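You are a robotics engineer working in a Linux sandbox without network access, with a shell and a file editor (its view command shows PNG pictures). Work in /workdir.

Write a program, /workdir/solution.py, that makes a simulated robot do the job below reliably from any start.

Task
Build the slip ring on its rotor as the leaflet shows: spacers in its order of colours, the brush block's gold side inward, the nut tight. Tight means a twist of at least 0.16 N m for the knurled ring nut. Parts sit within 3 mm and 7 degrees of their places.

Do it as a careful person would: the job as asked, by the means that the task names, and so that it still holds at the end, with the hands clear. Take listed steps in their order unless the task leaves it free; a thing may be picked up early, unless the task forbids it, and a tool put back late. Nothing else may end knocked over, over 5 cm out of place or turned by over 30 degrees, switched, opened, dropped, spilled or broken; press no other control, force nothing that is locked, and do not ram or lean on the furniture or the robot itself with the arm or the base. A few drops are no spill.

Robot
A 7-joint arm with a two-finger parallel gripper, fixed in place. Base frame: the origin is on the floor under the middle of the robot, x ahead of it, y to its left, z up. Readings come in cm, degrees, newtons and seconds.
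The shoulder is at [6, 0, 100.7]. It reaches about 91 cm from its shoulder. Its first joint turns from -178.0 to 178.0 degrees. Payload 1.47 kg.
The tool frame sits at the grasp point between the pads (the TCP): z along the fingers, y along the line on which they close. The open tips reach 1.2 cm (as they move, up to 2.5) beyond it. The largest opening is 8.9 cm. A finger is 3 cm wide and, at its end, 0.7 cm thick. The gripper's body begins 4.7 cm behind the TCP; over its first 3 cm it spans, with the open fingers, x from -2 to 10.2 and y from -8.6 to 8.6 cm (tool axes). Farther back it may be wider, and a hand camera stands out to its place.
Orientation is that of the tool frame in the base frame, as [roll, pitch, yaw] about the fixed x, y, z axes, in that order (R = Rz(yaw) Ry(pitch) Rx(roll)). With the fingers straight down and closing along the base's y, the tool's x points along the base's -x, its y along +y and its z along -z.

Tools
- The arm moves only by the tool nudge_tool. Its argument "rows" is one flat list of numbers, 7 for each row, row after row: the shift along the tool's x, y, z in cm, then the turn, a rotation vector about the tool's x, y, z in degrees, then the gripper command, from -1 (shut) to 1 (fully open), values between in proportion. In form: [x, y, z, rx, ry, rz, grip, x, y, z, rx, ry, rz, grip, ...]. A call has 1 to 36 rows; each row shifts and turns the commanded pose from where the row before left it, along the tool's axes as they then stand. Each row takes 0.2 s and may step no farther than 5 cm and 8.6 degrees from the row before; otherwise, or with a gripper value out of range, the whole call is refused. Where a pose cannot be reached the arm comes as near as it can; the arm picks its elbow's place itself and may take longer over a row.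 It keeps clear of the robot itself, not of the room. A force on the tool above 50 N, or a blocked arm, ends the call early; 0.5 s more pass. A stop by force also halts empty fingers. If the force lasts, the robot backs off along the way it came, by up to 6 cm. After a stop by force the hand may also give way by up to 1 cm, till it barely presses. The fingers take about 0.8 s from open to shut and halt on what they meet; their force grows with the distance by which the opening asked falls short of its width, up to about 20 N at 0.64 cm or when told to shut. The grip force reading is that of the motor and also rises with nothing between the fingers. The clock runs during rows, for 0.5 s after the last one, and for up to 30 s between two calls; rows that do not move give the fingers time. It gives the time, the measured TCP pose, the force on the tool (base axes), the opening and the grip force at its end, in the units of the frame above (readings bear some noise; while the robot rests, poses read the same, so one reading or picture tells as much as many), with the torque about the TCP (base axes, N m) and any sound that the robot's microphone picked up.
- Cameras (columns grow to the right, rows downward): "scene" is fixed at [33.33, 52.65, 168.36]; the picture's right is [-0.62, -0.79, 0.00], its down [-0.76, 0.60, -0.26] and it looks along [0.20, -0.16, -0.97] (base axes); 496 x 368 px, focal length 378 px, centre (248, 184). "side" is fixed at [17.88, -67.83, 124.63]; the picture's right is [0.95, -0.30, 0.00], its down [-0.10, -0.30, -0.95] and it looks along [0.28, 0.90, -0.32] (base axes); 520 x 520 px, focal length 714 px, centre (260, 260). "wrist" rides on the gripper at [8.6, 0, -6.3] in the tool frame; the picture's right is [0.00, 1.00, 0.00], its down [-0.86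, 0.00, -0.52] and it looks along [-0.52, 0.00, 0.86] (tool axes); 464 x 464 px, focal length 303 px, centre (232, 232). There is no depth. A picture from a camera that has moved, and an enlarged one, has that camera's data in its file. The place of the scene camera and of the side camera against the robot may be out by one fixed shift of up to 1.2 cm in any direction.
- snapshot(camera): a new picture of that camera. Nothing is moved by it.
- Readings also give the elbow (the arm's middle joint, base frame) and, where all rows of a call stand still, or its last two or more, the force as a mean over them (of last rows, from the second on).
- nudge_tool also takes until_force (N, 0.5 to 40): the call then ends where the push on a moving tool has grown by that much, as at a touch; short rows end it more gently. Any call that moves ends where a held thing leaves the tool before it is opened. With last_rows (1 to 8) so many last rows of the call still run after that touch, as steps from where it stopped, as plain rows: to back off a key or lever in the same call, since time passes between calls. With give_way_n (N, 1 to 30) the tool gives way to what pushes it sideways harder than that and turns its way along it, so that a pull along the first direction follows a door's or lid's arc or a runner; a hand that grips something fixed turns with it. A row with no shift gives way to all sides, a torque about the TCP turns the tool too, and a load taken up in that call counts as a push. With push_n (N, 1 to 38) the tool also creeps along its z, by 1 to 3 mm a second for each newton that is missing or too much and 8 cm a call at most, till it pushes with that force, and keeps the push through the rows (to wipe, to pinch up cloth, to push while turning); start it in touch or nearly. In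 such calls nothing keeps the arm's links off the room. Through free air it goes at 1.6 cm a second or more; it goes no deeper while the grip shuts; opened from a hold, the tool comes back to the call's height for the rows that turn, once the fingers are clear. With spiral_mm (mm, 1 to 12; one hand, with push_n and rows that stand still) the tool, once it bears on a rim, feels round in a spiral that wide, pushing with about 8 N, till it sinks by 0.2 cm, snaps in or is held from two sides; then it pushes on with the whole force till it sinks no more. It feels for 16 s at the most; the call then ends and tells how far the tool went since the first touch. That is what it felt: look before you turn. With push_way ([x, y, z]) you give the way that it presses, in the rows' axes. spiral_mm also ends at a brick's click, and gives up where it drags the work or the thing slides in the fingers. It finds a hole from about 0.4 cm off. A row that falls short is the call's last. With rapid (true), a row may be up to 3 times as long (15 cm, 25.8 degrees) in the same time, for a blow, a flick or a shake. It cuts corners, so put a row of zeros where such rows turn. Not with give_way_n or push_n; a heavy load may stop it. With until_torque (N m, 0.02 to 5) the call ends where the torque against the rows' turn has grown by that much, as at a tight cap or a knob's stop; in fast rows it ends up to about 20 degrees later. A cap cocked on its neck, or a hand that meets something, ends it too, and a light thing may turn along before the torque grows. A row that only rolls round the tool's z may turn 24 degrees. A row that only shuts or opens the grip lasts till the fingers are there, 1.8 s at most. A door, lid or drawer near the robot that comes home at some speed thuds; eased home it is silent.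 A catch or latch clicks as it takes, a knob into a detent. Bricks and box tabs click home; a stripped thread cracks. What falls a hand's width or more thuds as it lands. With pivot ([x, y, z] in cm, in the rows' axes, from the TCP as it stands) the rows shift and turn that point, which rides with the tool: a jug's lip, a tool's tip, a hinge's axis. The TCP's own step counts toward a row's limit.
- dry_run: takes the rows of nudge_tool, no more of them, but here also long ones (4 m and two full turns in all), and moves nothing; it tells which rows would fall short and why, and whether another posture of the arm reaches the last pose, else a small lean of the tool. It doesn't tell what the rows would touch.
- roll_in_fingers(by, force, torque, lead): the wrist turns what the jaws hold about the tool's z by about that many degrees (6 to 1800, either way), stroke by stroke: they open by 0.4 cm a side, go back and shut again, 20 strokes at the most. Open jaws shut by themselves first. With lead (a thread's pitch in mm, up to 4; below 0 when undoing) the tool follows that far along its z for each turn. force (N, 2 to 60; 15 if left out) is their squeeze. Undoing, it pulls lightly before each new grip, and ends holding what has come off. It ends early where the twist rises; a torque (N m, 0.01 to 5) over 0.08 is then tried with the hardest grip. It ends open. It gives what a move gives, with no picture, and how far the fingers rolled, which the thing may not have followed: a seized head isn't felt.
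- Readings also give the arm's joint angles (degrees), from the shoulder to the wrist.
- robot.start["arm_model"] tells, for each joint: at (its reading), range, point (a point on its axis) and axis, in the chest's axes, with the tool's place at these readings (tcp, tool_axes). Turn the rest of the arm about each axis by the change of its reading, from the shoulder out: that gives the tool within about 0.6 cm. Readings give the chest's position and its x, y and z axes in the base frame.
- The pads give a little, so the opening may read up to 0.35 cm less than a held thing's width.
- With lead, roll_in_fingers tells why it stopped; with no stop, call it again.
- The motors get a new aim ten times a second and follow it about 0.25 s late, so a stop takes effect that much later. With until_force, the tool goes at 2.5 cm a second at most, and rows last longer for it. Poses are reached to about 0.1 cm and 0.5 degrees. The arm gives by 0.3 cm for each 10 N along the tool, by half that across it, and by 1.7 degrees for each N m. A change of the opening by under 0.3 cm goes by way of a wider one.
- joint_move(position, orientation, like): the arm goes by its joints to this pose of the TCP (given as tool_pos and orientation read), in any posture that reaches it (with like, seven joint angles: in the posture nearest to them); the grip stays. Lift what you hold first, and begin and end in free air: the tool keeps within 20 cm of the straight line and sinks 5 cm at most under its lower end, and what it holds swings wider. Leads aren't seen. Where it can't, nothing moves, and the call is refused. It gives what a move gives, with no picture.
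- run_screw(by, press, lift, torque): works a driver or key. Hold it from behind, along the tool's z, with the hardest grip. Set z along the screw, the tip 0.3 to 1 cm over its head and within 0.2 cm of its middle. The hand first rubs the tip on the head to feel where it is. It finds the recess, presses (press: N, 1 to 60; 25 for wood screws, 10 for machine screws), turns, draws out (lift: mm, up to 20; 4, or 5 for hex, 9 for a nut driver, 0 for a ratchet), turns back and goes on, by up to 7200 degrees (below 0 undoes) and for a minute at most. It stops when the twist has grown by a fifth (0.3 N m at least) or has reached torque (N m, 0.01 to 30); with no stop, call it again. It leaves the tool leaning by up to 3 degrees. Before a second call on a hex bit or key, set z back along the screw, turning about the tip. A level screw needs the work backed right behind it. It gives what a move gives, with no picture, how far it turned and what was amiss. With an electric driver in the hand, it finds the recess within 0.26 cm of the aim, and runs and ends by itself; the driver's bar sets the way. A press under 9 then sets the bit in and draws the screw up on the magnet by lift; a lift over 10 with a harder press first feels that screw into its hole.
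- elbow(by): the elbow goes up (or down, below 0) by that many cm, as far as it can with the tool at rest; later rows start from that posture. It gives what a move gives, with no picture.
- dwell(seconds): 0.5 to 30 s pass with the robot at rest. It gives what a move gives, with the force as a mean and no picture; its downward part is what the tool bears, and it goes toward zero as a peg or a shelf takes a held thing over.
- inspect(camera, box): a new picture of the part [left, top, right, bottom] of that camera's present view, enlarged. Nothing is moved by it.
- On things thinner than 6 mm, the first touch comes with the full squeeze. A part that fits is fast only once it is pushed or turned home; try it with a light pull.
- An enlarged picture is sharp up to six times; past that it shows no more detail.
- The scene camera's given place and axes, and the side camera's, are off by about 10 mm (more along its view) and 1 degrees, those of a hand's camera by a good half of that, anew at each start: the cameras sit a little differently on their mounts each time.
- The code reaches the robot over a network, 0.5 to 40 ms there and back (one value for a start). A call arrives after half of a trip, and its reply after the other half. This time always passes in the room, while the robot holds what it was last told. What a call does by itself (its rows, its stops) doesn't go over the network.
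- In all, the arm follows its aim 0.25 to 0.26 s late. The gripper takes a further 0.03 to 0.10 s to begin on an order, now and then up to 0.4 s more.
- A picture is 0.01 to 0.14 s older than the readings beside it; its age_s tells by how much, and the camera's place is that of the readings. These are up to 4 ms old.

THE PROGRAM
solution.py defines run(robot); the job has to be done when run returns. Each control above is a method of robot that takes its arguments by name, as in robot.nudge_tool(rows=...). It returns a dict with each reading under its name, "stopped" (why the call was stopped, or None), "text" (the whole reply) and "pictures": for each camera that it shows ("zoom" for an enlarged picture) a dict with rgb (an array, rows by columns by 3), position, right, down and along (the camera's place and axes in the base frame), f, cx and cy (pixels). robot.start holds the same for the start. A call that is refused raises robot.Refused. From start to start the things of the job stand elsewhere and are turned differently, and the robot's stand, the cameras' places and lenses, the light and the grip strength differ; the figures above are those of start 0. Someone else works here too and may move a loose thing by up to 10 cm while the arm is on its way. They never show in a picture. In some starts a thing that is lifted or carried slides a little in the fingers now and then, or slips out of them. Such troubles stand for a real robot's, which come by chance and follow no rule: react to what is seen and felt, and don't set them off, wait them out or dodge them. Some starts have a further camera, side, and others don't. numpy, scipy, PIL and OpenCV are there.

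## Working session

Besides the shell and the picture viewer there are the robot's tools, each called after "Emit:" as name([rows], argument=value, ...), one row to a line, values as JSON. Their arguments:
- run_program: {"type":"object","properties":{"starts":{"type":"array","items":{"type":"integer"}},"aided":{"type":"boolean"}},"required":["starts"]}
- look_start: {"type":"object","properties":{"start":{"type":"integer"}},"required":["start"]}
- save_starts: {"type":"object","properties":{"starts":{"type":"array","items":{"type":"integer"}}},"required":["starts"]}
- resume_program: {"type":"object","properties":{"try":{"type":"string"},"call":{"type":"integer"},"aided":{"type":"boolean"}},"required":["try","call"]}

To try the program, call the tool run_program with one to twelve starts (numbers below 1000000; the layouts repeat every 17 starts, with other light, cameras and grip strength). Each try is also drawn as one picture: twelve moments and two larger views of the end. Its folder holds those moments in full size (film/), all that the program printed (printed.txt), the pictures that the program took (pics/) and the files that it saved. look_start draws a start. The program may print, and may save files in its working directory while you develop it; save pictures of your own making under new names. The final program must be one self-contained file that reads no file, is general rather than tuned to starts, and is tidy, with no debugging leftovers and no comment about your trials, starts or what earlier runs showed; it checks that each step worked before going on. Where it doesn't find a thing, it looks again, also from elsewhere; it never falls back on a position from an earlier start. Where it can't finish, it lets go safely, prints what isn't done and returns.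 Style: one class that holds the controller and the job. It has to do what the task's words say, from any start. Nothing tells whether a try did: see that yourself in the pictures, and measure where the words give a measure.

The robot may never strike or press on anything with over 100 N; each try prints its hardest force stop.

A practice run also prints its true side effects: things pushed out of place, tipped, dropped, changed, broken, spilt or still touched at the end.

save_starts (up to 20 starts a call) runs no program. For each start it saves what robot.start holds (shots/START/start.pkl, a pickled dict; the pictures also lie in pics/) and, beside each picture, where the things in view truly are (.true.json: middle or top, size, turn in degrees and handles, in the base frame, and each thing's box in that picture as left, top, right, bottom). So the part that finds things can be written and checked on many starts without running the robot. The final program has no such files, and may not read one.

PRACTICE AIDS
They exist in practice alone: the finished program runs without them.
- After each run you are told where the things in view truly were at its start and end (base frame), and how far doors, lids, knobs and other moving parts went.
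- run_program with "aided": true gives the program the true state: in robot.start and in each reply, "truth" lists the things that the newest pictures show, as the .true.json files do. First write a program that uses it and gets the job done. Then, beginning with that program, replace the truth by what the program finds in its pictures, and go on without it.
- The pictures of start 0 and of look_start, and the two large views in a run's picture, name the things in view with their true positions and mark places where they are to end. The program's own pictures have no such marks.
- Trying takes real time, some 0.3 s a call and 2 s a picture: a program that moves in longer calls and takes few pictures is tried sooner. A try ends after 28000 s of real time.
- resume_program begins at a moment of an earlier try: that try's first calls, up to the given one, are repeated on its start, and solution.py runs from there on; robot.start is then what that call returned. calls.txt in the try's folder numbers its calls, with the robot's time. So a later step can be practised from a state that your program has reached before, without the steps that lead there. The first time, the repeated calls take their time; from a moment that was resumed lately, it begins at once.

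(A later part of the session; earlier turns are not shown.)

View /workdir/v/a.png

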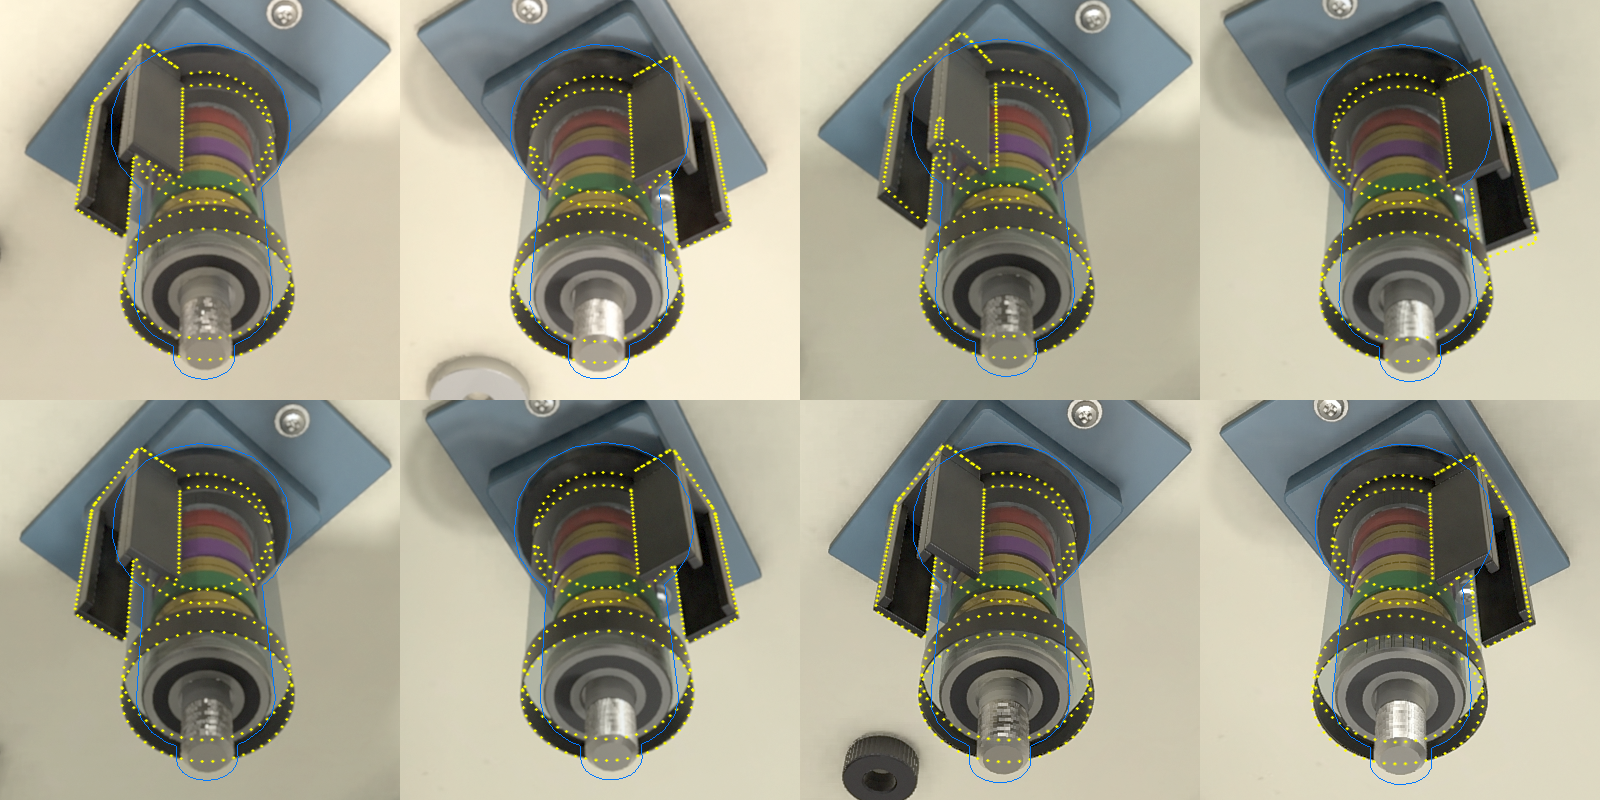

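```bash
cd /workdir && wc -l src/*.py && cat src/job.py
```

```text
   73 src/devtail.py
 1027 src/job.py
  615 src/vision.py
 1715 total


# The hand

def tool_axes(yaw, tilt):
    """The tool's x, y and z as rows. Yaw is the side of the camera; tilt leans the fingers toward that side."""
    out, c, s = heading(yaw), np.cos(np.radians(tilt)), np.sin(np.radians(tilt))
    return np.array([out * c + UP * s, heading(yaw - 90), out * s - UP * c])


def tip_depth(gap):
    """How far the fingertips reach beyond the TCP; they swing forward on links as they close."""
    return np.sqrt(5.5 ** 2 - (gap / 2 - 0.9) ** 2) - 3.0


def hand_boxes(gap):
    """The hand as boxes in the tool frame: the fingers first, then links, body, camera and wrist."""
    half, tip = gap / 2, tip_depth(gap)
    right = [(-1.55, 1.55, half, half + 0.75, tip - 3.8, tip), (-1.55, 1.55, half, half + 1.4, tip - 4, tip - 1.6),
             (-1.8, 1.8, half, half + 2.6, -4.7, tip - 3.6)]
    left = [(x0, x1, -y1, -y0, z0, z1) for x0, x1, y0, y1, z0, z1 in right]
    return [box for pair in zip(right, left) for box in pair] + [
        (-2, 2, -half - 4.2, half + 4.2, -7.7, -4.7), (2, 10.4, -2.5, 2.5, -7.7, -4.7),
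        (2, 12.5, -3, 3, -12, -7.7), (-4.5, 4.5, -6, 6, -20, -7.7)]


def hand_points(gap):
    grids = [np.meshgrid(*[np.linspace(a, b, int((b - a) / (0.6 if k < 4 else 1.4)) + 2)
                           for a, b in zip(box[::2], box[1::2])]) for k, box in enumerate(hand_boxes(gap))]
    return np.vstack([np.stack(grid, -1).reshape(-1, 3) for grid in grids])


def pinch(point, width, yaw, tilt, dip=0.13):
    """The TCP's place that has the pads' ends just above a point.

    A leaning hand meets it nearer to their lower corners, so that these are at most dip lower.
    """
    lean = abs(np.sin(np.radians(tilt)))
    inset = min(1.5, dip / max(lean, 1e-6))
    edge = np.array([np.copysign(1.5 - inset, -tilt), 0, tip_depth(width)])
    return point + (0.1 + inset * lean) * UP - edge @ tool_axes(yaw, tilt)


class SlipRingJob:
    """Drives the arm and builds the slip ring.

    A step that cannot be done raises RuntimeError; a move in which the held part slips out raises InterruptedError.
    """

    def __init__(self, robot):
        self.robot = robot
        self.shoulder = np.add(robot.start["chest position"], robot.start["arm_model"]["point"][1])
        self.mount = np.zeros(6)    # error of the hand camera's mount
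        self.table = BENCH
        self.foot = None            # the rotor's axis on the bench
        self.front = None           # the direction from the rotor to the leaflet
        self.leaflet = None         # pose of the middle of the leaflet's lower edge
        self.things = []            # what lies loose on the bench
        self.done = []
        self.held = None
        self.opening = FULL_GAP
        self.stack = FLANGE_TOP     # height of what is on the shaft
        self.stand = None           # pose of the brush block's stand once it is empty
        self.housing = None         # pose of the housing once it is on
        self.read(robot.start)

    # Arm and gripper

    def read(self, reply):
        self.position = np.array(reply["tool_pos"], float)
        self.axes = Rotation.from_euler("xyz", reply["orientation"], degrees=True).as_matrix().T
        self.gap = reply["finger_gap"]
        self.joints = reply["joint angles"]
        yaw = np.degrees(np.arctan2(self.axes[1, 0], -self.axes[1, 1]))
        by_joints = self.bearing(self.position) - self.joints[6]
        self.yaw = by_joints + wrap(yaw - by_joints)
        self.tilt = np.degrees(np.arctan2(self.axes[0, 2], -self.axes[2, 2]))
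        return reply

    def bearing(self, point):
        return np.degrees(np.arctan2(point[1] - self.shoulder[1], point[0] - self.shoulder[0]))

    def unwound(self, position, yaw):
        """This yaw as the wrist gets there: by the shorter turn, unless that leads beyond its range."""
        bearing, near = self.bearing(position), self.yaw + wrap(yaw - self.yaw)
        return near if abs(near - bearing) < 184 else bearing + wrap(yaw - bearing)

    def nudge(self, steps, **options):
        grip = 2 * self.opening / FULL_GAP - 1
        rows = [float(value) for step in steps for value in (*step, grip)]
        stopped = self.read(self.robot.nudge_tool(rows=rows, **options))["stopped"]
        if self.held and (self.gap < 0.4 or "left the tool" in str(stopped)):
            self.held = None
            raise InterruptedError("it slipped out of the fingers")
        return stopped

    def move(self, position, yaw=None, tilt=None, step=3.0, **options):
        """Goes in a straight line, bent inward where that is out of reach. Gives the reason if it was stopped."""
        yaw = self.unwound(position, self.yaw if yaw is None else yaw)
        start = np.array([*self.position, self.yaw, self.tilt])
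        way = np.array([*position, yaw, self.tilt if tilt is None else tilt]) - start
        count = int(max(np.linalg.norm(way[:3]) / step, np.linalg.norm(way[3:]) / 7.0)) + 1
        steps, at, axes = [], self.position, self.axes
        for pose in start + way * np.linspace(0, 1, count + 1)[1:, None]:
            turned = tool_axes(*pose[3:])
            for _ in range(3):
                pose[:3] -= max(0, self.stretch(pose[:3], *pose[3:]) - 63.6) * heading(self.bearing(pose))
            shift = pose[:3] - at
            shift *= 4.9 / max(4.9, np.linalg.norm(shift))
            steps.append([*axes @ shift, *Rotation.from_matrix(axes @ turned.T).as_rotvec(degrees=True)])
            at, axes = at + shift, turned
        for first in range(0, count, 36):
            stopped = self.nudge(steps[first:first + 36], **options)
            if stopped:
                return stopped
        return None

    def settle(self, position, yaw, tilt, within=0.07):
        """Corrects the pose until it is in line with its aim."""
        for _ in range(5):
            self.move(position, yaw, tilt)
            if np.linalg.norm((self.position - position)[:2]) < within:
                break
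        return np.linalg.norm(self.position - position) < 0.4

    def lower(self, position, yaw, tilt, force=5, step=0.25):
        """Goes down gently until it arrives or touches. Gives the height that is left."""
        for _ in range(2):
            if self.move(position, yaw, tilt, step, until_force=force) or self.position[2] < position[2] + 0.17:
                break
        return self.position[2] - position[2]

    def set_opening(self, opening):
        self.opening = opening
        self.nudge([np.zeros(6)])

    def cruise_height(self, tilt):
        """The TCP's height at which the hand and its load pass over the shaft."""
        axes = tool_axes(0, tilt)
        lowest = (hand_points(3.0) @ axes)[:, 2].min()
        if self.held:
            lowest = min(lowest, (self.held.origin @ axes)[2] - 0.5)
        return self.table + SHAFT_TOP + 1.5 - lowest

    def rise(self):
        height = self.cruise_height(self.tilt)
        for _ in range(3):
            if self.position[2] < height - 0.5:
                self.move([*self.position[:2], height], step=2.0)

    def travel(self, position, yaw, tilt):
        """Goes up and across above the parts, drawn in where it would sweep a leaflet, to stay over the position or at it."""
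        self.rise()
        if 50 < abs(self.joints[2]) < 130:
            self.read(self.robot.elbow(by=15))
        above = np.array([*position[:2], max(position[2], self.cruise_height(tilt))])
        hand = hand_points(self.opening)
        for inward in (0, 5, 10, 15):
            first, last = (point - inward * heading(self.bearing(point)) for point in (self.position, above))
            sweep = np.linspace([*first, self.yaw, self.tilt], [*last, self.unwound(last, yaw), tilt], 16)
            if all(self.clearance(pose[:3] + hand @ tool_axes(*pose[3:])) > 0.7 for pose in sweep[1:-1]):
                break
        if inward:
            self.move(first)
            self.move(last, yaw, tilt)
        for _ in range(3):
            self.move(above, yaw, tilt)
            if np.linalg.norm(self.position - above) < 1 and max(abs(wrap(self.yaw - yaw)), abs(self.tilt - tilt)) < 3:
                return True
        return False

    # Choosing poses

    def spot(self, back, left):
        """The place on the bench that far behind the rotor and to its left."""
        return self.foot + back * heading(self.front) + left * heading(self.front + 90)

    def stretch(self, position, yaw, tilt):
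        """How far the wrist is from the shoulder in this pose."""
        along = tool_axes(yaw, tilt)[2]
        out = position - 24.7 * along - self.shoulder
        axial = out @ along
        return np.hypot(axial, np.linalg.norm(out - axial * along) - 7.6)

    def reaches(self, position, yaw, tilt):
        return 20 < self.stretch(position, yaw, tilt) < 62.8

    def strain(self, position, yaw):
        """The cost of a turn near the end of the wrist's range, for which the elbow has to swing aside."""
        return 4 * max(0, abs(wrap(yaw - self.bearing(position))) - 160)

    def credible(self, thing, target):
        """There is only one housing and one brush block, so their weaker sightings are not in the way."""
        if thing.kind not in ("housing", "block"):
            return True
        rivals = [other for other in self.things if other.kind == thing.kind]
        return all(other is not target and other.score < 2 * thing.score for other in rivals)

    def clearance(self, points, target=None):
        """The least distance from these points to what stands on the bench, other than the target."""
        if self.foot is None:
            return np.inf
        posts = [(thing.at, *size) for thing in self.things if thing is not target and self.credible(thing, target)
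                 for size in OUTLINES.get(thing.kind, [SIZES[thing.kind]])]
        boxes = [(upright(*self.spot(back, left), self.front), *size) for back, left, *size in FIXED_BOXES]
        if self.stand is not None and getattr(target, "kind", None) != "block":
            boxes.append((self.stand, 1.7, 2.3, 1.8))
        if target is not self.foot:
            posts += [(self.foot, 0.6, SHAFT_TOP), (self.foot, 2.7, FLANGE_TOP), (self.foot, 2.1, self.stack)]
            if self.housing is not None:
                posts.append((self.foot + POCKET.out * heading(self.housing[3]), 1.5, FLANGE_TOP + HOUSING_HEIGHT))
        height = points[:, 2] - self.table
        gaps = [(np.hypot(*(points - at).T[:2]) - radius, top) for at, radius, top in posts]
        for pose, depth, width, top in boxes:
            back, left, _ = np.abs(pose.axes @ (points - pose.origin).T)
            gaps.append((np.hypot((back - depth).clip(0), (left - width).clip(0)), top))
        room = np.sqrt(min((aside.clip(0) ** 2 + (height - top).clip(0) ** 2).min() for aside, top in gaps))
        for sheet in [self.leaflet] + [upright(*self.spot(*place), self.front) for place in OTHER_LEAFLETS]:
            back, left, _ = sheet.axes @ (points - sheet.origin).T
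            ahead = height * np.sin(LEAN) - back * np.cos(LEAN)
            room = min(room, np.maximum.reduce([ahead, np.abs(left) - LEAFLET.half - 0.5, height - LEAFLET.top]).min())
        return room

    def plan(self, place, options, gap, target=None):
        """The best of the options (cost, yaw, tilt) whose pose place(yaw, tilt) is in reach and clear."""
        hand, best, least = hand_points(gap), None, np.inf
        for cost, yaw, tilt in sorted(options):
            if cost >= least:
                break
            position = place(yaw, tilt)
            above = np.array([*position[:2], max(position[2], self.table + 19)])
            if self.reaches(position, yaw, tilt) and self.reaches(above, yaw, tilt):
                room = self.clearance(position + hand @ tool_axes(yaw, tilt), target)
                cost += 25 * max(0, 2 - room) ** 2 + self.strain(position, yaw)
                if room > 0.15 and cost < least:
                    best, least = (position, yaw, tilt), cost
        return best

    # Looking

    def picture(self, point=None, half=None):
        """A picture from the hand's camera, enlarged to half a width of that many cm round a point if given."""
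        if point is None:
            taken = self.robot.snapshot(camera="wrist")["pictures"]["wrist"]
        else:
            camera = self.camera()
            full = camera.rgb.shape[0]
            size = int(np.clip(2 * half * pixels_per_cm(camera, point), full / 6 + 1, full))
            left, top = np.clip(project(camera, point) - size / 2, 0, full - size).astype(int).tolist()
            taken = self.robot.inspect(camera="wrist", box=[left, top, left + size, top + size])["pictures"]["zoom"]
        view = make_view(taken, self.mount)
        fingers = np.concatenate([box_faces(*box) for box in hand_boxes(self.gap)[:6]])
        view.hidden = cv2.dilate(paint(view, fingers @ self.axes + self.position), np.ones((7, 7)))
        return view

    def camera(self):
        lens = self.robot.start["pictures"]["wrist"]
        axes = np.array([[0, 1, 0], np.cross(GAZE, [0, 1, 0]), GAZE]) @ self.axes
        return make_view(dict(lens, position=self.position + CAMERA @ self.axes, right=axes[0], down=axes[1],
                              along=axes[2]), self.mount)

    def aim(self, point, side, tilt, distance):
        """Points the camera at a point, from as near as it can to that side (from the arm's bearing) and tilt."""
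        def place(yaw, lean):
            return point - (CAMERA + distance * GAZE) @ tool_axes(yaw, lean)

        options = [(abs(turn) + 1.5 * abs(lean), self.bearing(point) + side + turn, tilt + lean)
                   for turn in range(-90, 91, 10) for lean in range(-30, 31, 5) if abs(tilt + lean) <= 40]
        pose = self.plan(place, options, FULL_GAP)
        self.rise()
        self.opening = FULL_GAP
        if pose is None or not self.travel(*pose):
            return False
        if self.position[2] > pose[0][2] + 1:
            self.move(*pose, step=2.0)
        return True

    def find_rotor(self):
        scene = self.robot.start["pictures"].get("scene")
        first = self.bearing(unproject(make_view(scene, self.mount), [scene["cx"], scene["cy"]], self.table)
                             if scene else self.position)
        self.move([*self.position[:2], max(self.position[2], self.table + 32)])
        for radius in (54, 42, 62):
            for turn in (0, 35, -35, 70, -70, 105, -105, 140, -140):
                point = np.append(self.shoulder[:2], self.table) + radius * heading(first + turn)
                if abs(first + turn) < 100 and self.aim(point, 0, 31, 44):
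                    view = self.picture()
                    plate = find_plate(view, self.table)
                    if plate is not None:
                        self.foot = np.append(plate[:2], self.table)
                        self.front = wrap(plate[2] + 180 * (abs(wrap(plate[2] - self.bearing(plate))) > 90))
< truncated lines 297-746 >
...                          [1, 1, 0.3, 20, 5, 5], least=0.64)
        if p is None:
            self.forget(thing)
            return False
        faces = [block_face(view, standing(p)) for view in views]
        for turn in (0, 180, 30, 210, -30, 150):
            if abs(sum(faces)) < 2 and self.aim(p[:3] + 4 * UP, wrap(p[3] + turn - self.bearing(p)), -10, 24):
                faces.append(block_face(self.picture(p[:3] + 4 * UP, 5), standing(p)))
        if abs(sum(faces)) < 2:
            return False
        if sum(faces) > 0:
            p[3:] = p[3] + 180, -p[4], -p[5]
        pose = self.tall_grasp(thing, p, 2.0, BLOCK_HEIGHT - 2.2, 1.05, [(180, 0), (0, 20)])
        if not self.take_tall(thing, BLOCK_IN_STAND, p, pose, 2.0, 3.2):
            return False
        self.stand = self.stand or upright(*standing(p).origin, p[3])
        return True

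    def block_lift(self):
        """How far above the pocket's floor the block sits, or None. Its place also tells the housing's turn."""
        floor = self.foot + (FLANGE_TOP + POCKET.floor) * UP
        for turned in (0, -90, 90, 180):
            seeds = [[*floor + POCKET.out * heading(turn) + lift * UP, turn]
                     for turn in self.front + 180 + turned + np.arange(-50, 51, 10) for lift in np.arange(0, 4.5, 0.5)]
            p, _ = self.measure(BLOCK_IN_POCKET, floor + 5 * UP, seeds, 0.4, [0.3, 0.3, 0.5, 5], least=0.55, turned=turned)
            if p is not None and abs(np.linalg.norm((p[:3] - floor)[:2]) - POCKET.out) < 0.35:
                self.housing[3] = np.degrees(np.arctan2(p[1] - floor[1], p[0] - floor[0]))
                return p[2] - floor[2]
        return None

    def put_block(self, _):
        self.move(self.position + 2 * UP, step=0.5)
        slot = self.housing[:3] + POCKET.out * heading(self.housing[3])
        if not self.insert(slot + POCKET.top * UP, 1.2, lambda: self.housing[3] - self.held.spin,
                           lambda: self.see_held(BLOCK_IN_HAND, 3, 4.5, 1, 0.5)):
            return False
        self.push_home(slot[2] + POCKET.floor + 0.5)
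        return True

    def seat_block(self, _):
        """Whether the block is down in its pocket, after a light press if need be, with the housing turned right."""
        for _ in range(3):
            lift = self.block_lift()
            if lift is None:
                return False
            if lift < 0.25:
                self.true_up_housing(self.block_lift)
                return True
            outside = self.foot + (POCKET.out + 0.6) * heading(self.housing[3])
            self.press(outside + (FLANGE_TOP + POCKET.floor + BLOCK_HEIGHT) * UP, self.housing[3] + 90, 0)
        raise RuntimeError("it does not go down in its pocket")

    # The nut

    def grip_nut(self):
        """Takes the nut on the shaft afresh, with the fingertips well above the cover. Tells whether it is there."""
        around = self.foot + (self.stack + 0.55 + tip_depth(3.0)) * UP
        self.opening = 4.4
        if self.position[2] > around[2] + 1.5:
            self.travel(around, self.bearing(around), 0)
            self.settle(np.append(around[:2], self.position[2]), None, 0, 0.15)
            self.lower(around, None, 0)
        self.settle(around, None, 0)
        self.set_opening(0)
        return abs(self.gap - 2 * RINGS["nut"][0]) < 0.4

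    def seat_nut(self, kind):
        """Screws the nut down until the twist rises, and checks that it has come to rest on the cover.

        If that has turned the housing, the housing is turned back and the nut is tightened again.
        """
        for torque in NUT_TORQUES:
            if not self.grip_nut():
                self.release()
                return False
            reply = self.read(self.robot.roll_in_fingers(by=540, force=15, torque=torque, lead=NUT_PITCH_MM))
            if "rose to the torque" not in reply["text"]:
                continue
            self.release()
            lift = self.ring_lift(kind)
            if lift is not None and lift < 0.4:
                if self.block_lift() is None:
                    raise RuntimeError("it is tight, but the brush block is no longer seen in its pocket")
                if self.housing_turn() < 4:
                    return True
                self.true_up_housing(self.block_lift)
        self.release()
        raise RuntimeError("it does not get tight")

    # Parts that have fallen

    def measure_fallen(self, kind, at):
        """The pose of a part that rests near this place in any way, with its middle and whether it stands, or None."""
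        shape, rests = resting_ways(kind)
        half = SIZES[kind][1] / 2
        seeds = [[*at[:2], self.table + height, way, lean, spin]
                 for height, lean, spin in rests for way in range(0, 360, 15)]
        spread, least = (1.3, 0.72) if kind in RINGS else (4.6, 0.47)
        p, views = self.measure(shape, np.append(at[:2], self.table + 1.5), seeds, spread, [1, 1, 0.3, 10, 5, 10],
                                lambda p: leaning(p, half), least)
        if p is None or np.linalg.norm(p[:2] - self.foot[:2]) < half + 1:
            return None
        if kind == "block" and p[4] > 30 and sum(block_end(view, leaning(p, half)) for view in views) < 0:
            p[3:] = p[3] + 180, 180 - p[4], -p[5]
        pose = leaning(p, half)
        colour = kind if kind in HUES else None
        if kind in RINGS and all(ring_colour(view, p[:3], pose.axes) != colour for view in views):
            return None
        lean, lift = (21, 1.3) if kind == "block" else (7, 0.3)
        stands = abs(pose.axes[2, 2]) > np.cos(np.radians(lean)) and p[2] < self.table + half + lift
        return Record(**vars(pose), middle=p[:3], stands=stands)

    def likely_places(self, kind, near, views):
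        """Where a fallen part may lie, the likeliest first. Listed things come late, but it may lie on one."""
        count = len(self.things)
        self.notice(views)
        places = [(0.5, thing.at) for thing in self.things[count:] if thing.kind == kind]
        self.things[count:] = [thing for thing in self.things[count:] if thing.kind in RINGS and thing.kind != kind]
        strays = group([s for view in views for s in find_strays(view, self.table) if self.on_bench(s)], 1.5)
        places += [(seen[1].score, (seen[0].top + seen[1].top) / 2) for seen in strays if len(seen) > 1]
        costs = [np.linalg.norm((at - near)[:2]) - 100 * score + 30 * self.listed(at) for score, at in places]
        return [places[index][1] for index in np.argsort(costs)]

    def find_fallen(self, kind, near, missed):
        """Looks for a part, first round this place. It passes over what the fingers have twice failed to take."""
        tried = []
        for views in self.search(near):
            limit = len(tried) + 8
            for at in self.likely_places(kind, near, views):
                if len(tried) < limit and all(np.linalg.norm((at - other)[:2]) > 1 for other in tried):
                    tried.append(at)
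                    pose = self.measure_fallen(kind, at)
                    if pose is None or pose.stands and self.listed(pose.middle, 1.0):
                        continue
                    if pose.stands or sum(np.linalg.norm(pose.middle - other) < 2 for other in missed) < 2:
                        return pose
        raise RuntimeError("it was not found")

    def fallen_grasp(self, kind, grip, width, way, lean):
        """Plans a grasp on a part that leans that way. Also gives the hand's tilt that sets it upright, or None.

        A ring need only be tipped so far that it falls flat.
        """
        steepest, spare = (45, 45) if kind in RINGS else (70, 2)

        def upright_tilt(yaw, tilt):
            needed = tilt + lean * np.cos(np.radians(yaw - way))
            return np.clip(needed, -35, steepest) if -35 - spare <= needed <= steepest + spare else None

        point = np.append(grip[:2], max(self.table, grip[2] - (1.6 if lean > 45 else 0.45)))
        dip = max(0.13, 0.4 * (grip[2] - point[2]))
        turns = range(0, 360, 15) if lean < 12 else (0, 7, -7, 180, 187, 173)
        options = [(abs(tilt) + lean * abs(heading(turn)[1]) + 150 * (upright_tilt(way + turn, tilt) is None), way + turn, tilt)
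                   for turn in turns for tilt in range(-35, 41, 5)]
        pose = self.plan(lambda yaw, tilt: pinch(point, width, yaw, tilt, dip), options, width + 1.2)
        return pose, pose and upright_tilt(*pose[1:])

    def take_fallen(self, kind, pose):
        """Takes a fallen part across its width, by its top end if it can. Gives how it is held, or None."""
        axis = pose.axes[2] * (-1 if kind in RINGS and pose.axes[2, 2] < 0 else 1)
        lean, way = np.degrees([np.arccos(axis[2]), np.arctan2(axis[1], axis[0])])
        if kind in RINGS:
            radius, height = RINGS[kind]
            grips = [(2 * radius, height / 2, 0)] + ([(height, height / 2, 90)] if lean > 70 else [])
        elif kind == "housing":
            grips = [(4.2, height, 0) for height in (7.4, 8.2, 4.0, 0.5) if height > 7 or abs(pose.axes[0, 2]) > 0.9]
        else:
            grips = [(2.0 if abs(pose.axes[1, 2]) < 0.7 else 0.8, height, 0) for height in (5.0, 6.2, 3.3, 1.6, 0.4)]
        for width, height, turn in grips:
            grip = pose.origin + height * pose.axes[2]
            grasp, tipped = self.fallen_grasp(kind, grip, width, way + turn, lean)
            if grasp is None:
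                continue
            tipping = tipped is not None and height >= grips[0][1] and not turn
            below = np.append(grip[:2], self.table)
            self.rise()
            self.opening = width + 1.2
            if not self.travel(*grasp) or not self.grasp(grasp, width, pose.origin if tipping else below):
                return None
            self.held.tilt = tipped if tipping else grasp[2]
            ends = pose.origin - below + np.outer([grips[0][1], 0], pose.axes[2])
            return Record(tipping=tipping, below=below, ends=ends, width=grips[0][0], yaw=grasp[1], tilt=grasp[2],
                          way=way, lean=lean)
        self.draw_clear(pose.middle)
        return None

    def set_upright(self, kind, hold):
        """Tips a part that was picked up lying until it is upright, and lowers it onto a free spot.

        Where it lies too awkwardly for that, it is only laid down again in a better way.
        """
        width = hold.width

        def lies_well(at, yaw):
            top, foot = at + hold.ends @ upright(0, 0, 0, yaw - hold.yaw).axes
            return (self.clearance(np.linspace(top, foot, 4)) > width
                    and self.fallen_grasp(kind, top, width, hold.way + yaw - hold.yaw, hold.lean)[1] is not None)

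        spots = [self.spot(back, left) for back in (-6, -1, 4, 9) for left in (9, 13, 17, 21, -9, -13, -17, -21)]
        spots = [at for at in spots + [hold.below] if self.clearance(at[None]) > SIZES[kind][0] + 0.5]
        for at in sorted(spots, key=lambda at: 0.1 * abs(np.linalg.norm(at - self.shoulder) - 62) - min(self.clearance(at[None]), 7)):
            turns = range(-30, 31, 15) if hold.tipping else range(-160, 161, 20)
            options = [(abs(turn), self.bearing(at) + turn, self.held.tilt) for turn in turns
                       if hold.tipping or lies_well(at, self.bearing(at) + turn)]
            down = self.plan(lambda yaw, _: self.carrying_pose(at, yaw)[0], options, width + 1.4)
            if down is not None and self.travel(down[0], down[1], hold.tilt) and self.set_down(at, down[1]):
                return
        self.held.origin, self.held.tilt = self.held.origin * 0, hold.tilt
        self.set_down(hold.below + tip_depth(width) * UP, hold.yaw)

    def retrieve(self, kind, near):
        """Finds a part that has fallen and lists it, once it stands upright on the bench."""
        missed = []
        for _ in range(12):
            pose = self.find_fallen(kind, near, missed)
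            if pose.stands:
                self.things.append(Record(kind=kind, at=np.append(pose.middle[:2], self.table), score=9.0, tries=0))
                return
            with suppress(InterruptedError):
                hold = self.take_fallen(kind, pose)
                if hold is None:
                    missed.append(pose.middle)
                else:
                    self.set_upright(kind, hold)
            near = self.position + tip_depth(self.gap) * self.axes[2]
            self.release()
            self.move(self.position, tilt=0)
        raise RuntimeError("it has fallen and could not be set upright")

    # The job

    def survey(self):
        views = [self.find_rotor()]
        views += self.overview(18) + self.overview(-17)
        self.calibrate_camera(views)
        order = self.read_order()
        self.notice(views)
        return order

    def add(self, kind):
        """Takes a part, puts it in and checks its seat. One that slips out or does not go in is taken again."""
        take, put, seat = {"housing": (self.take_housing, self.put_housing, self.seat_housing),
                           "block": (self.take_block, self.put_block, self.seat_block),
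                           "nut": (self.take_ring, self.put_ring, self.seat_nut),
                           }.get(kind, (self.take_ring, self.put_ring, self.seat_ring))
        for _ in range(8):
            if not self.fetch(kind, take):
                self.forget(Record(kind=kind), alike=True)
                self.retrieve(kind, self.foot)
                continue
            with suppress(InterruptedError):
                if not put(kind):
                    self.put_back()
                    continue
            left_at = self.position
            self.release()
            if np.linalg.norm((left_at - self.foot)[:2]) < 7 and seat(kind):
                self.stack += RINGS[kind][1] if kind in RINGS else 0
                self.done.append(kind)
                return
            self.retrieve(kind, left_at)
        raise RuntimeError("it could not be put in its place")

    def withdraw(self):
        with suppress(InterruptedError):
            if self.held:
                self.put_back()
        self.rise()
        self.move([*self.position[:2], max(self.position[2], self.table + 26)])

    def run(self):
        steps = ["the whole slip ring"]
        try:
            first, second, third, fourth = self.survey()
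            steps = ["bearing", first, "brass", second, "brass", third, "brass", fourth, "bearing",
                     "housing", "block", "cover", "nut"]
            while steps:
                self.add(steps[0])
                steps.pop(0)
            print("The slip ring is built and its nut is tight.")
        except (RuntimeError, InterruptedError, self.robot.Refused) as trouble:
            print(f"Stopped at {steps[0]}: {trouble}. Not done: {', '.join(steps)}.")
        self.withdraw()


def run(robot):
    SlipRingJob(robot).run()
```

```bash
cd /workdir && sed -n 296,530p src/job.py
```

```text
    def calibrate_camera(self, views):
        """Looks at the rotor from all round, which gives its place and the error of the camera's mount."""
        marks = []
        for side, tilt, distance in ((0, 25, 32), (80, 0, 27), (155, -20, 33), (-155, 0, 26), (-80, -10, 33),
                                     (-30, 15, 27), (40, 10, 30), (120, 10, 30), (-120, 0, 30)):
            if not self.aim(self.foot + 3 * UP, side, tilt, distance):
                continue
            views.append(self.picture())
            plate = find_plate(views[-1], self.table)
            if plate is not None:
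                foot = np.append(plate[:2], self.table)
                marks += filter(None, [sight_flange(self.picture(foot + FLANGE_MIDDLE * UP, 4.6), foot)])
            if len(marks) >= 5:
                for within in (2.4, 0.5):
                    rings = [ring for view in views for ring in find_rings(view, self.table)]
                    self.mount, self.foot, misses = calibrate(rings, marks, self.mount, self.table, within)
                    self.table = self.foot[2]
                    for view in views + [mark.view for mark in marks]:
                        remount(view, self.mount)
                if (misses < 0.08).sum() >= 5:
                    self.front = fit_pose(views, PLATE, standing, [*self.foot, self.front], (0.4, 0.2))[0][3]
                    self.leaflet = upright(*self.spot(16, 0), self.front)
                    return
        raise RuntimeError("the hand's camera could not be calibrated")

    def overview(self, left, back=-3, distance=40):
        return [self.picture()] if self.aim(self.spot(back, left), 0, 28, distance) else []

    def read_order(self):
        """Reads the spacers' order from the leaflet until two looks agree, and notes where the leaflet stands."""
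        slope = np.array([np.sin(LEAN), 0, np.cos(LEAN)]) @ self.leaflet.axes
        facing = self.front + 180 - self.bearing(self.leaflet.origin)
        readings = []
        for turn, left, distance in ((-20, -4, 45), (20, -4, 45), (-30, 0, 50), (30, -8, 50), (-10, -8, 40), (10, 0, 40)):
            middle = self.leaflet.origin + 22 * slope + left * self.leaflet.axes[1]
            if not self.aim(middle - 5 * slope, facing + turn, -30, distance):
                continue
            reading = read_leaflet(self.picture(middle, 25), self.leaflet)
            for earlier in readings if reading else []:
                if earlier.order == reading.order and np.linalg.norm(earlier.view.pos - reading.view.pos) > 6:
                    self.leaflet = leaflet_pose(earlier, reading, self.table)
                    return reading.order
            readings += filter(None, [reading])
        raise RuntimeError("the leaflet could not be read")

    # What lies on the bench

    def on_bench(self, sighting):
        """Whether a sighting lies in the work area, and neither on the leaflet nor on the rotor."""
        offset, view = sighting.top - self.foot, sighting.view
        back, left = offset @ heading(self.front), offset @ heading(self.front + 90)
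        behind, beside, _ = self.leaflet.axes @ (sighting.top - self.leaflet.origin)
        on_leaflet = behind > 0 and abs(beside) < LEAFLET.half + 1
        shaft = project(view, self.foot + np.linspace(0, SHAFT_TOP, 12)[:, None] * UP)
        apart = np.linalg.norm(shaft - project(view, sighting.top), axis=1).min() / pixels_per_cm(view, sighting.top)
        return abs(left) < 48 and -26 < back < 28 and not on_leaflet and apart > 1.8 and np.hypot(back, left) > 3.8

    def notice(self, views):
        """Adds the parts in these views that are not yet listed, the surest first."""
        finders = [(find_rings, 0.6, 0.55)]
        finders += [(find_housings, 1.3, 0.45)] * ("housing" not in self.done)
        finders += [(find_blocks, 1.3, 0.45)] * ("block" not in self.done)
        found = []
        for finder, within, least in finders:
            for seen in group([s for view in views for s in finder(view, self.table) if self.on_bench(s)], within):
                if seen[0].score > least:
                    kind = max((s.kind for s in seen), key=lambda k: sum(s.score for s in seen if s.kind == k))
                    at = np.append(np.median([s.top[:2] for s in seen], 0), self.table)
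                    found.append(Record(kind=kind, at=at, score=sum(s.score for s in seen), tries=0))
        for thing in sorted(found, key=lambda t: -t.score):
            if not self.listed(thing.at):
                self.things.append(thing)

    def listed(self, at, within=2.4):
        return any(np.linalg.norm((at - thing.at)[:2]) < within for thing in self.things)

    def forget(self, thing, alike=False):
        self.things = [other for other in self.things if other is not thing and not (alike and other.kind == thing.kind)]

    def search(self, near=None):
        """Batches of pictures that go over the bench in different ways, first round a place if one is given."""
        if near is not None:
            yield [self.picture() for side in (0, 100, -100) if self.aim(np.append(near[:2], self.table), side, 10, 34)]
        for lefts, back, distance in (((-18, 0, 18), -3, 40), ((28, 9, -9, -28), -6, 34), ((-34, -12, 12, 34), 4, 38)):
            yield [view for left in lefts for view in self.overview(left, back, distance)]

    def take_listed(self, kind, take):
        for _ in range(6):
            likely = [thing for thing in self.things if thing.kind == kind and thing.tries < 3]
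            if not likely:
                break
            thing = max(likely, key=lambda t: t.score / 4 ** t.tries)
            if take(thing):
                self.forget(thing, alike=kind not in RINGS)
                self.held.thing = thing
                return True
            thing.tries += 1
        return False

    def fetch(self, kind, take):
        """Finds a part of this kind and takes it, looking over the bench again when no likely place is left."""
        if self.take_listed(kind, take):
            return True
        for views in self.search():
            self.things = []
            self.notice(views)
            if self.take_listed(kind, take):
                return True
        return False

    # Holding

    def approach(self, thing, pose, width, above):
        """Comes to that far above a grasp pose, having checked from higher up that the way is still clear."""
        self.rise()
        self.opening = width + 1.4
        if pose is None or not self.travel(*pose):
            return False
        self.notice([self.picture()])
        if self.clearance(pose[0] + hand_points(self.opening) @ tool_axes(*pose[1:]), thing) <= 0:
            return False
        return self.lower(pose[0] + above * UP, *pose[1:], step=0.5) < 0.5

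    def grasp(self, pose, width, origin, spin=0.0):
        """Goes down to a grasp pose, shuts the fingers and checks that they hold a part of this width."""
        position, yaw, tilt = pose
        if self.lower(position + 1.5 * UP, yaw, tilt, step=0.5) > 0.5:
            return False
        if not self.settle(position + 1.2 * UP, yaw, tilt, 0.15) or self.lower(position, yaw, tilt) > 0.35:
            return False
        opening = self.opening
        self.set_opening(0)
        if abs(self.gap - width) > 0.4:
            self.set_opening(opening)
            return False
        self.held = Record(origin=self.axes @ (origin - self.position) * [1, 0, 1], width=width,
                           tilt=self.tilt, spin=spin - self.yaw, thing=None)
        return True

    def holds(self):
        return self.held is not None and abs(self.gap - self.held.width) < 0.45

    def release(self):
        self.held = None
        self.set_opening(min(max(self.gap + 1.2, 3.0), FULL_GAP))
        self.rise()

    def set_down(self, at, yaw):
        """Lowers the held part onto a place until it touches."""
        position, yaw, tilt = self.carrying_pose(at, yaw)
        if not self.travel(position, yaw, tilt):
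            return False
        if self.lower(position + 2.5 * UP, yaw, tilt, step=0.5) < 0.3:
            self.settle(position + 2.4 * UP, yaw, tilt)
            self.lower(position - 1.5 * UP, yaw, tilt, force=3, step=0.15)
        return True

    def put_back(self):
        thing = self.held.thing
        if thing is not None and self.set_down(thing.at, thing.yaw):
            self.things.append(thing)
        self.release()

    def held_pose(self, p):
        """The pose of a held part from its origin, its turn, and its swing about the line between the pads."""
        swing = Rotation.from_rotvec(self.axes[1] * p[4], degrees=True).as_matrix()
        return Record(origin=np.array(p[:3], float), axes=upright(0, 0, 0, p[3]).axes @ swing.T)

    def fit_held(self, shape, middle, half, turn):
        """One look at the held part. Gives the quality of the fit, then the part's origin, spin and tilt in the hand."""
        held = self.held
        guess = np.array([*(self.position + held.origin @ self.axes), self.yaw + held.spin, self.tilt - held.tilt])
        view = self.picture(guess[:3] + middle * UP, half)
        level, swung = (search_pose([view], shape, self.held_pose,
                                    [guess + [0, 0, -drop, 0, swing] for drop in (0, 0.3, 0.6, 1) for swing in swings],
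                                    0.8 + middle / 5, [0.5, 0.5, 0.3, turn, slack])
                        for swings, slack in (((0,), 0.01), ((-24, -16, -10, -5, 5, 10, 16, 24), 8)))
        p, quality = swung if swung[1] > level[1] + 0.05 + 0.15 * (1 - swung[1]) else level
        origin, ray = self.axes @ (p[:3] - self.position), self.axes @ (p[:3] - view.pos)
        if abs(origin[2] - held.origin[2]) < 0.28:    # one view judges depth too poorly to tell so small a slide
            origin += ray * (held.origin[2] - origin[2]) / ray[2]
        return quality, (origin, p[3] - self.yaw, self.tilt - p[4])

    def see_held(self, shape, middle, half, turn, least):
        """Measures how the part sits between the fingers, where it may have slid, swung or turned.

        If it hardly stands out from what lies behind it, the hand turns to see it against the bench.
        """
        fits = [self.fit_held(shape, middle, half, turn)]
        for side in (80, -80):
            if fits[-1][0] > least + 0.17:
                break
            self.move(self.position, self.bearing(self.position) + side)
            fits.append(self.fit_held(shape, middle, half, turn))
        quality, state = max(fits, key=lambda fit: fit[0])
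        if quality > least:
            self.held.origin, self.held.spin, self.held.tilt = state
        return quality > least

    def carrying_pose(self, origin, yaw):
        """The tool's pose that has the held part upright with its origin there."""
        return origin - self.held.origin @ tool_axes(yaw, self.held.tilt), yaw, self.held.tilt

    def insert(self, mouth, depth, yaw, look):
        """Lowers the held part into a mouth by depth, feeling for the way in if it bears on the rim.

        Before each attempt, look() measures the part in the fingers; yaw() is the side of the camera.
        """
        for _ in range(3):
            if not self.travel(*self.carrying_pose(mouth + 1.2 * UP, yaw())) or not look():
                return False
            over, inside = (self.carrying_pose(mouth + height * UP, yaw()) for height in (0.35, -depth))
            self.move([*over[0][:2], self.position[2]], *over[1:])
            if self.lower(*over, step=0.5) > 0.3 or not self.settle(*over):
                continue
            left = self.lower(*inside, force=4, step=0.15)
            if left > 0.2 and self.holds():
                self.nudge([np.zeros(6)] * 4, push_n=8, spiral_mm=3, push_way=(self.axes @ -UP).tolist())
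                left = self.position[2] - inside[0][2]
                if 0.2 < left < depth - 0.2:
                    left = self.lower(self.position - left * UP, *inside[1:], force=4, step=0.15)
            if left <= 0.2 or not self.holds():
                return self.holds()
        return False

    def push_home(self, bottom):
        """Slides the inserted part straight down until its origin is at this height or it touches."""
        origin = self.position + self.held.origin @ self.axes
        if origin[2] > bottom:
            self.lower(self.position + (bottom - origin[2]) * UP, self.yaw, self.held.tilt, force=6, step=0.3)

    def press(self, position, yaw, gap):
        """Presses lightly with the fingertips, down to this position at most."""
        pose = (position + tip_depth(gap) * UP, yaw, 0)
        self.rise()
```

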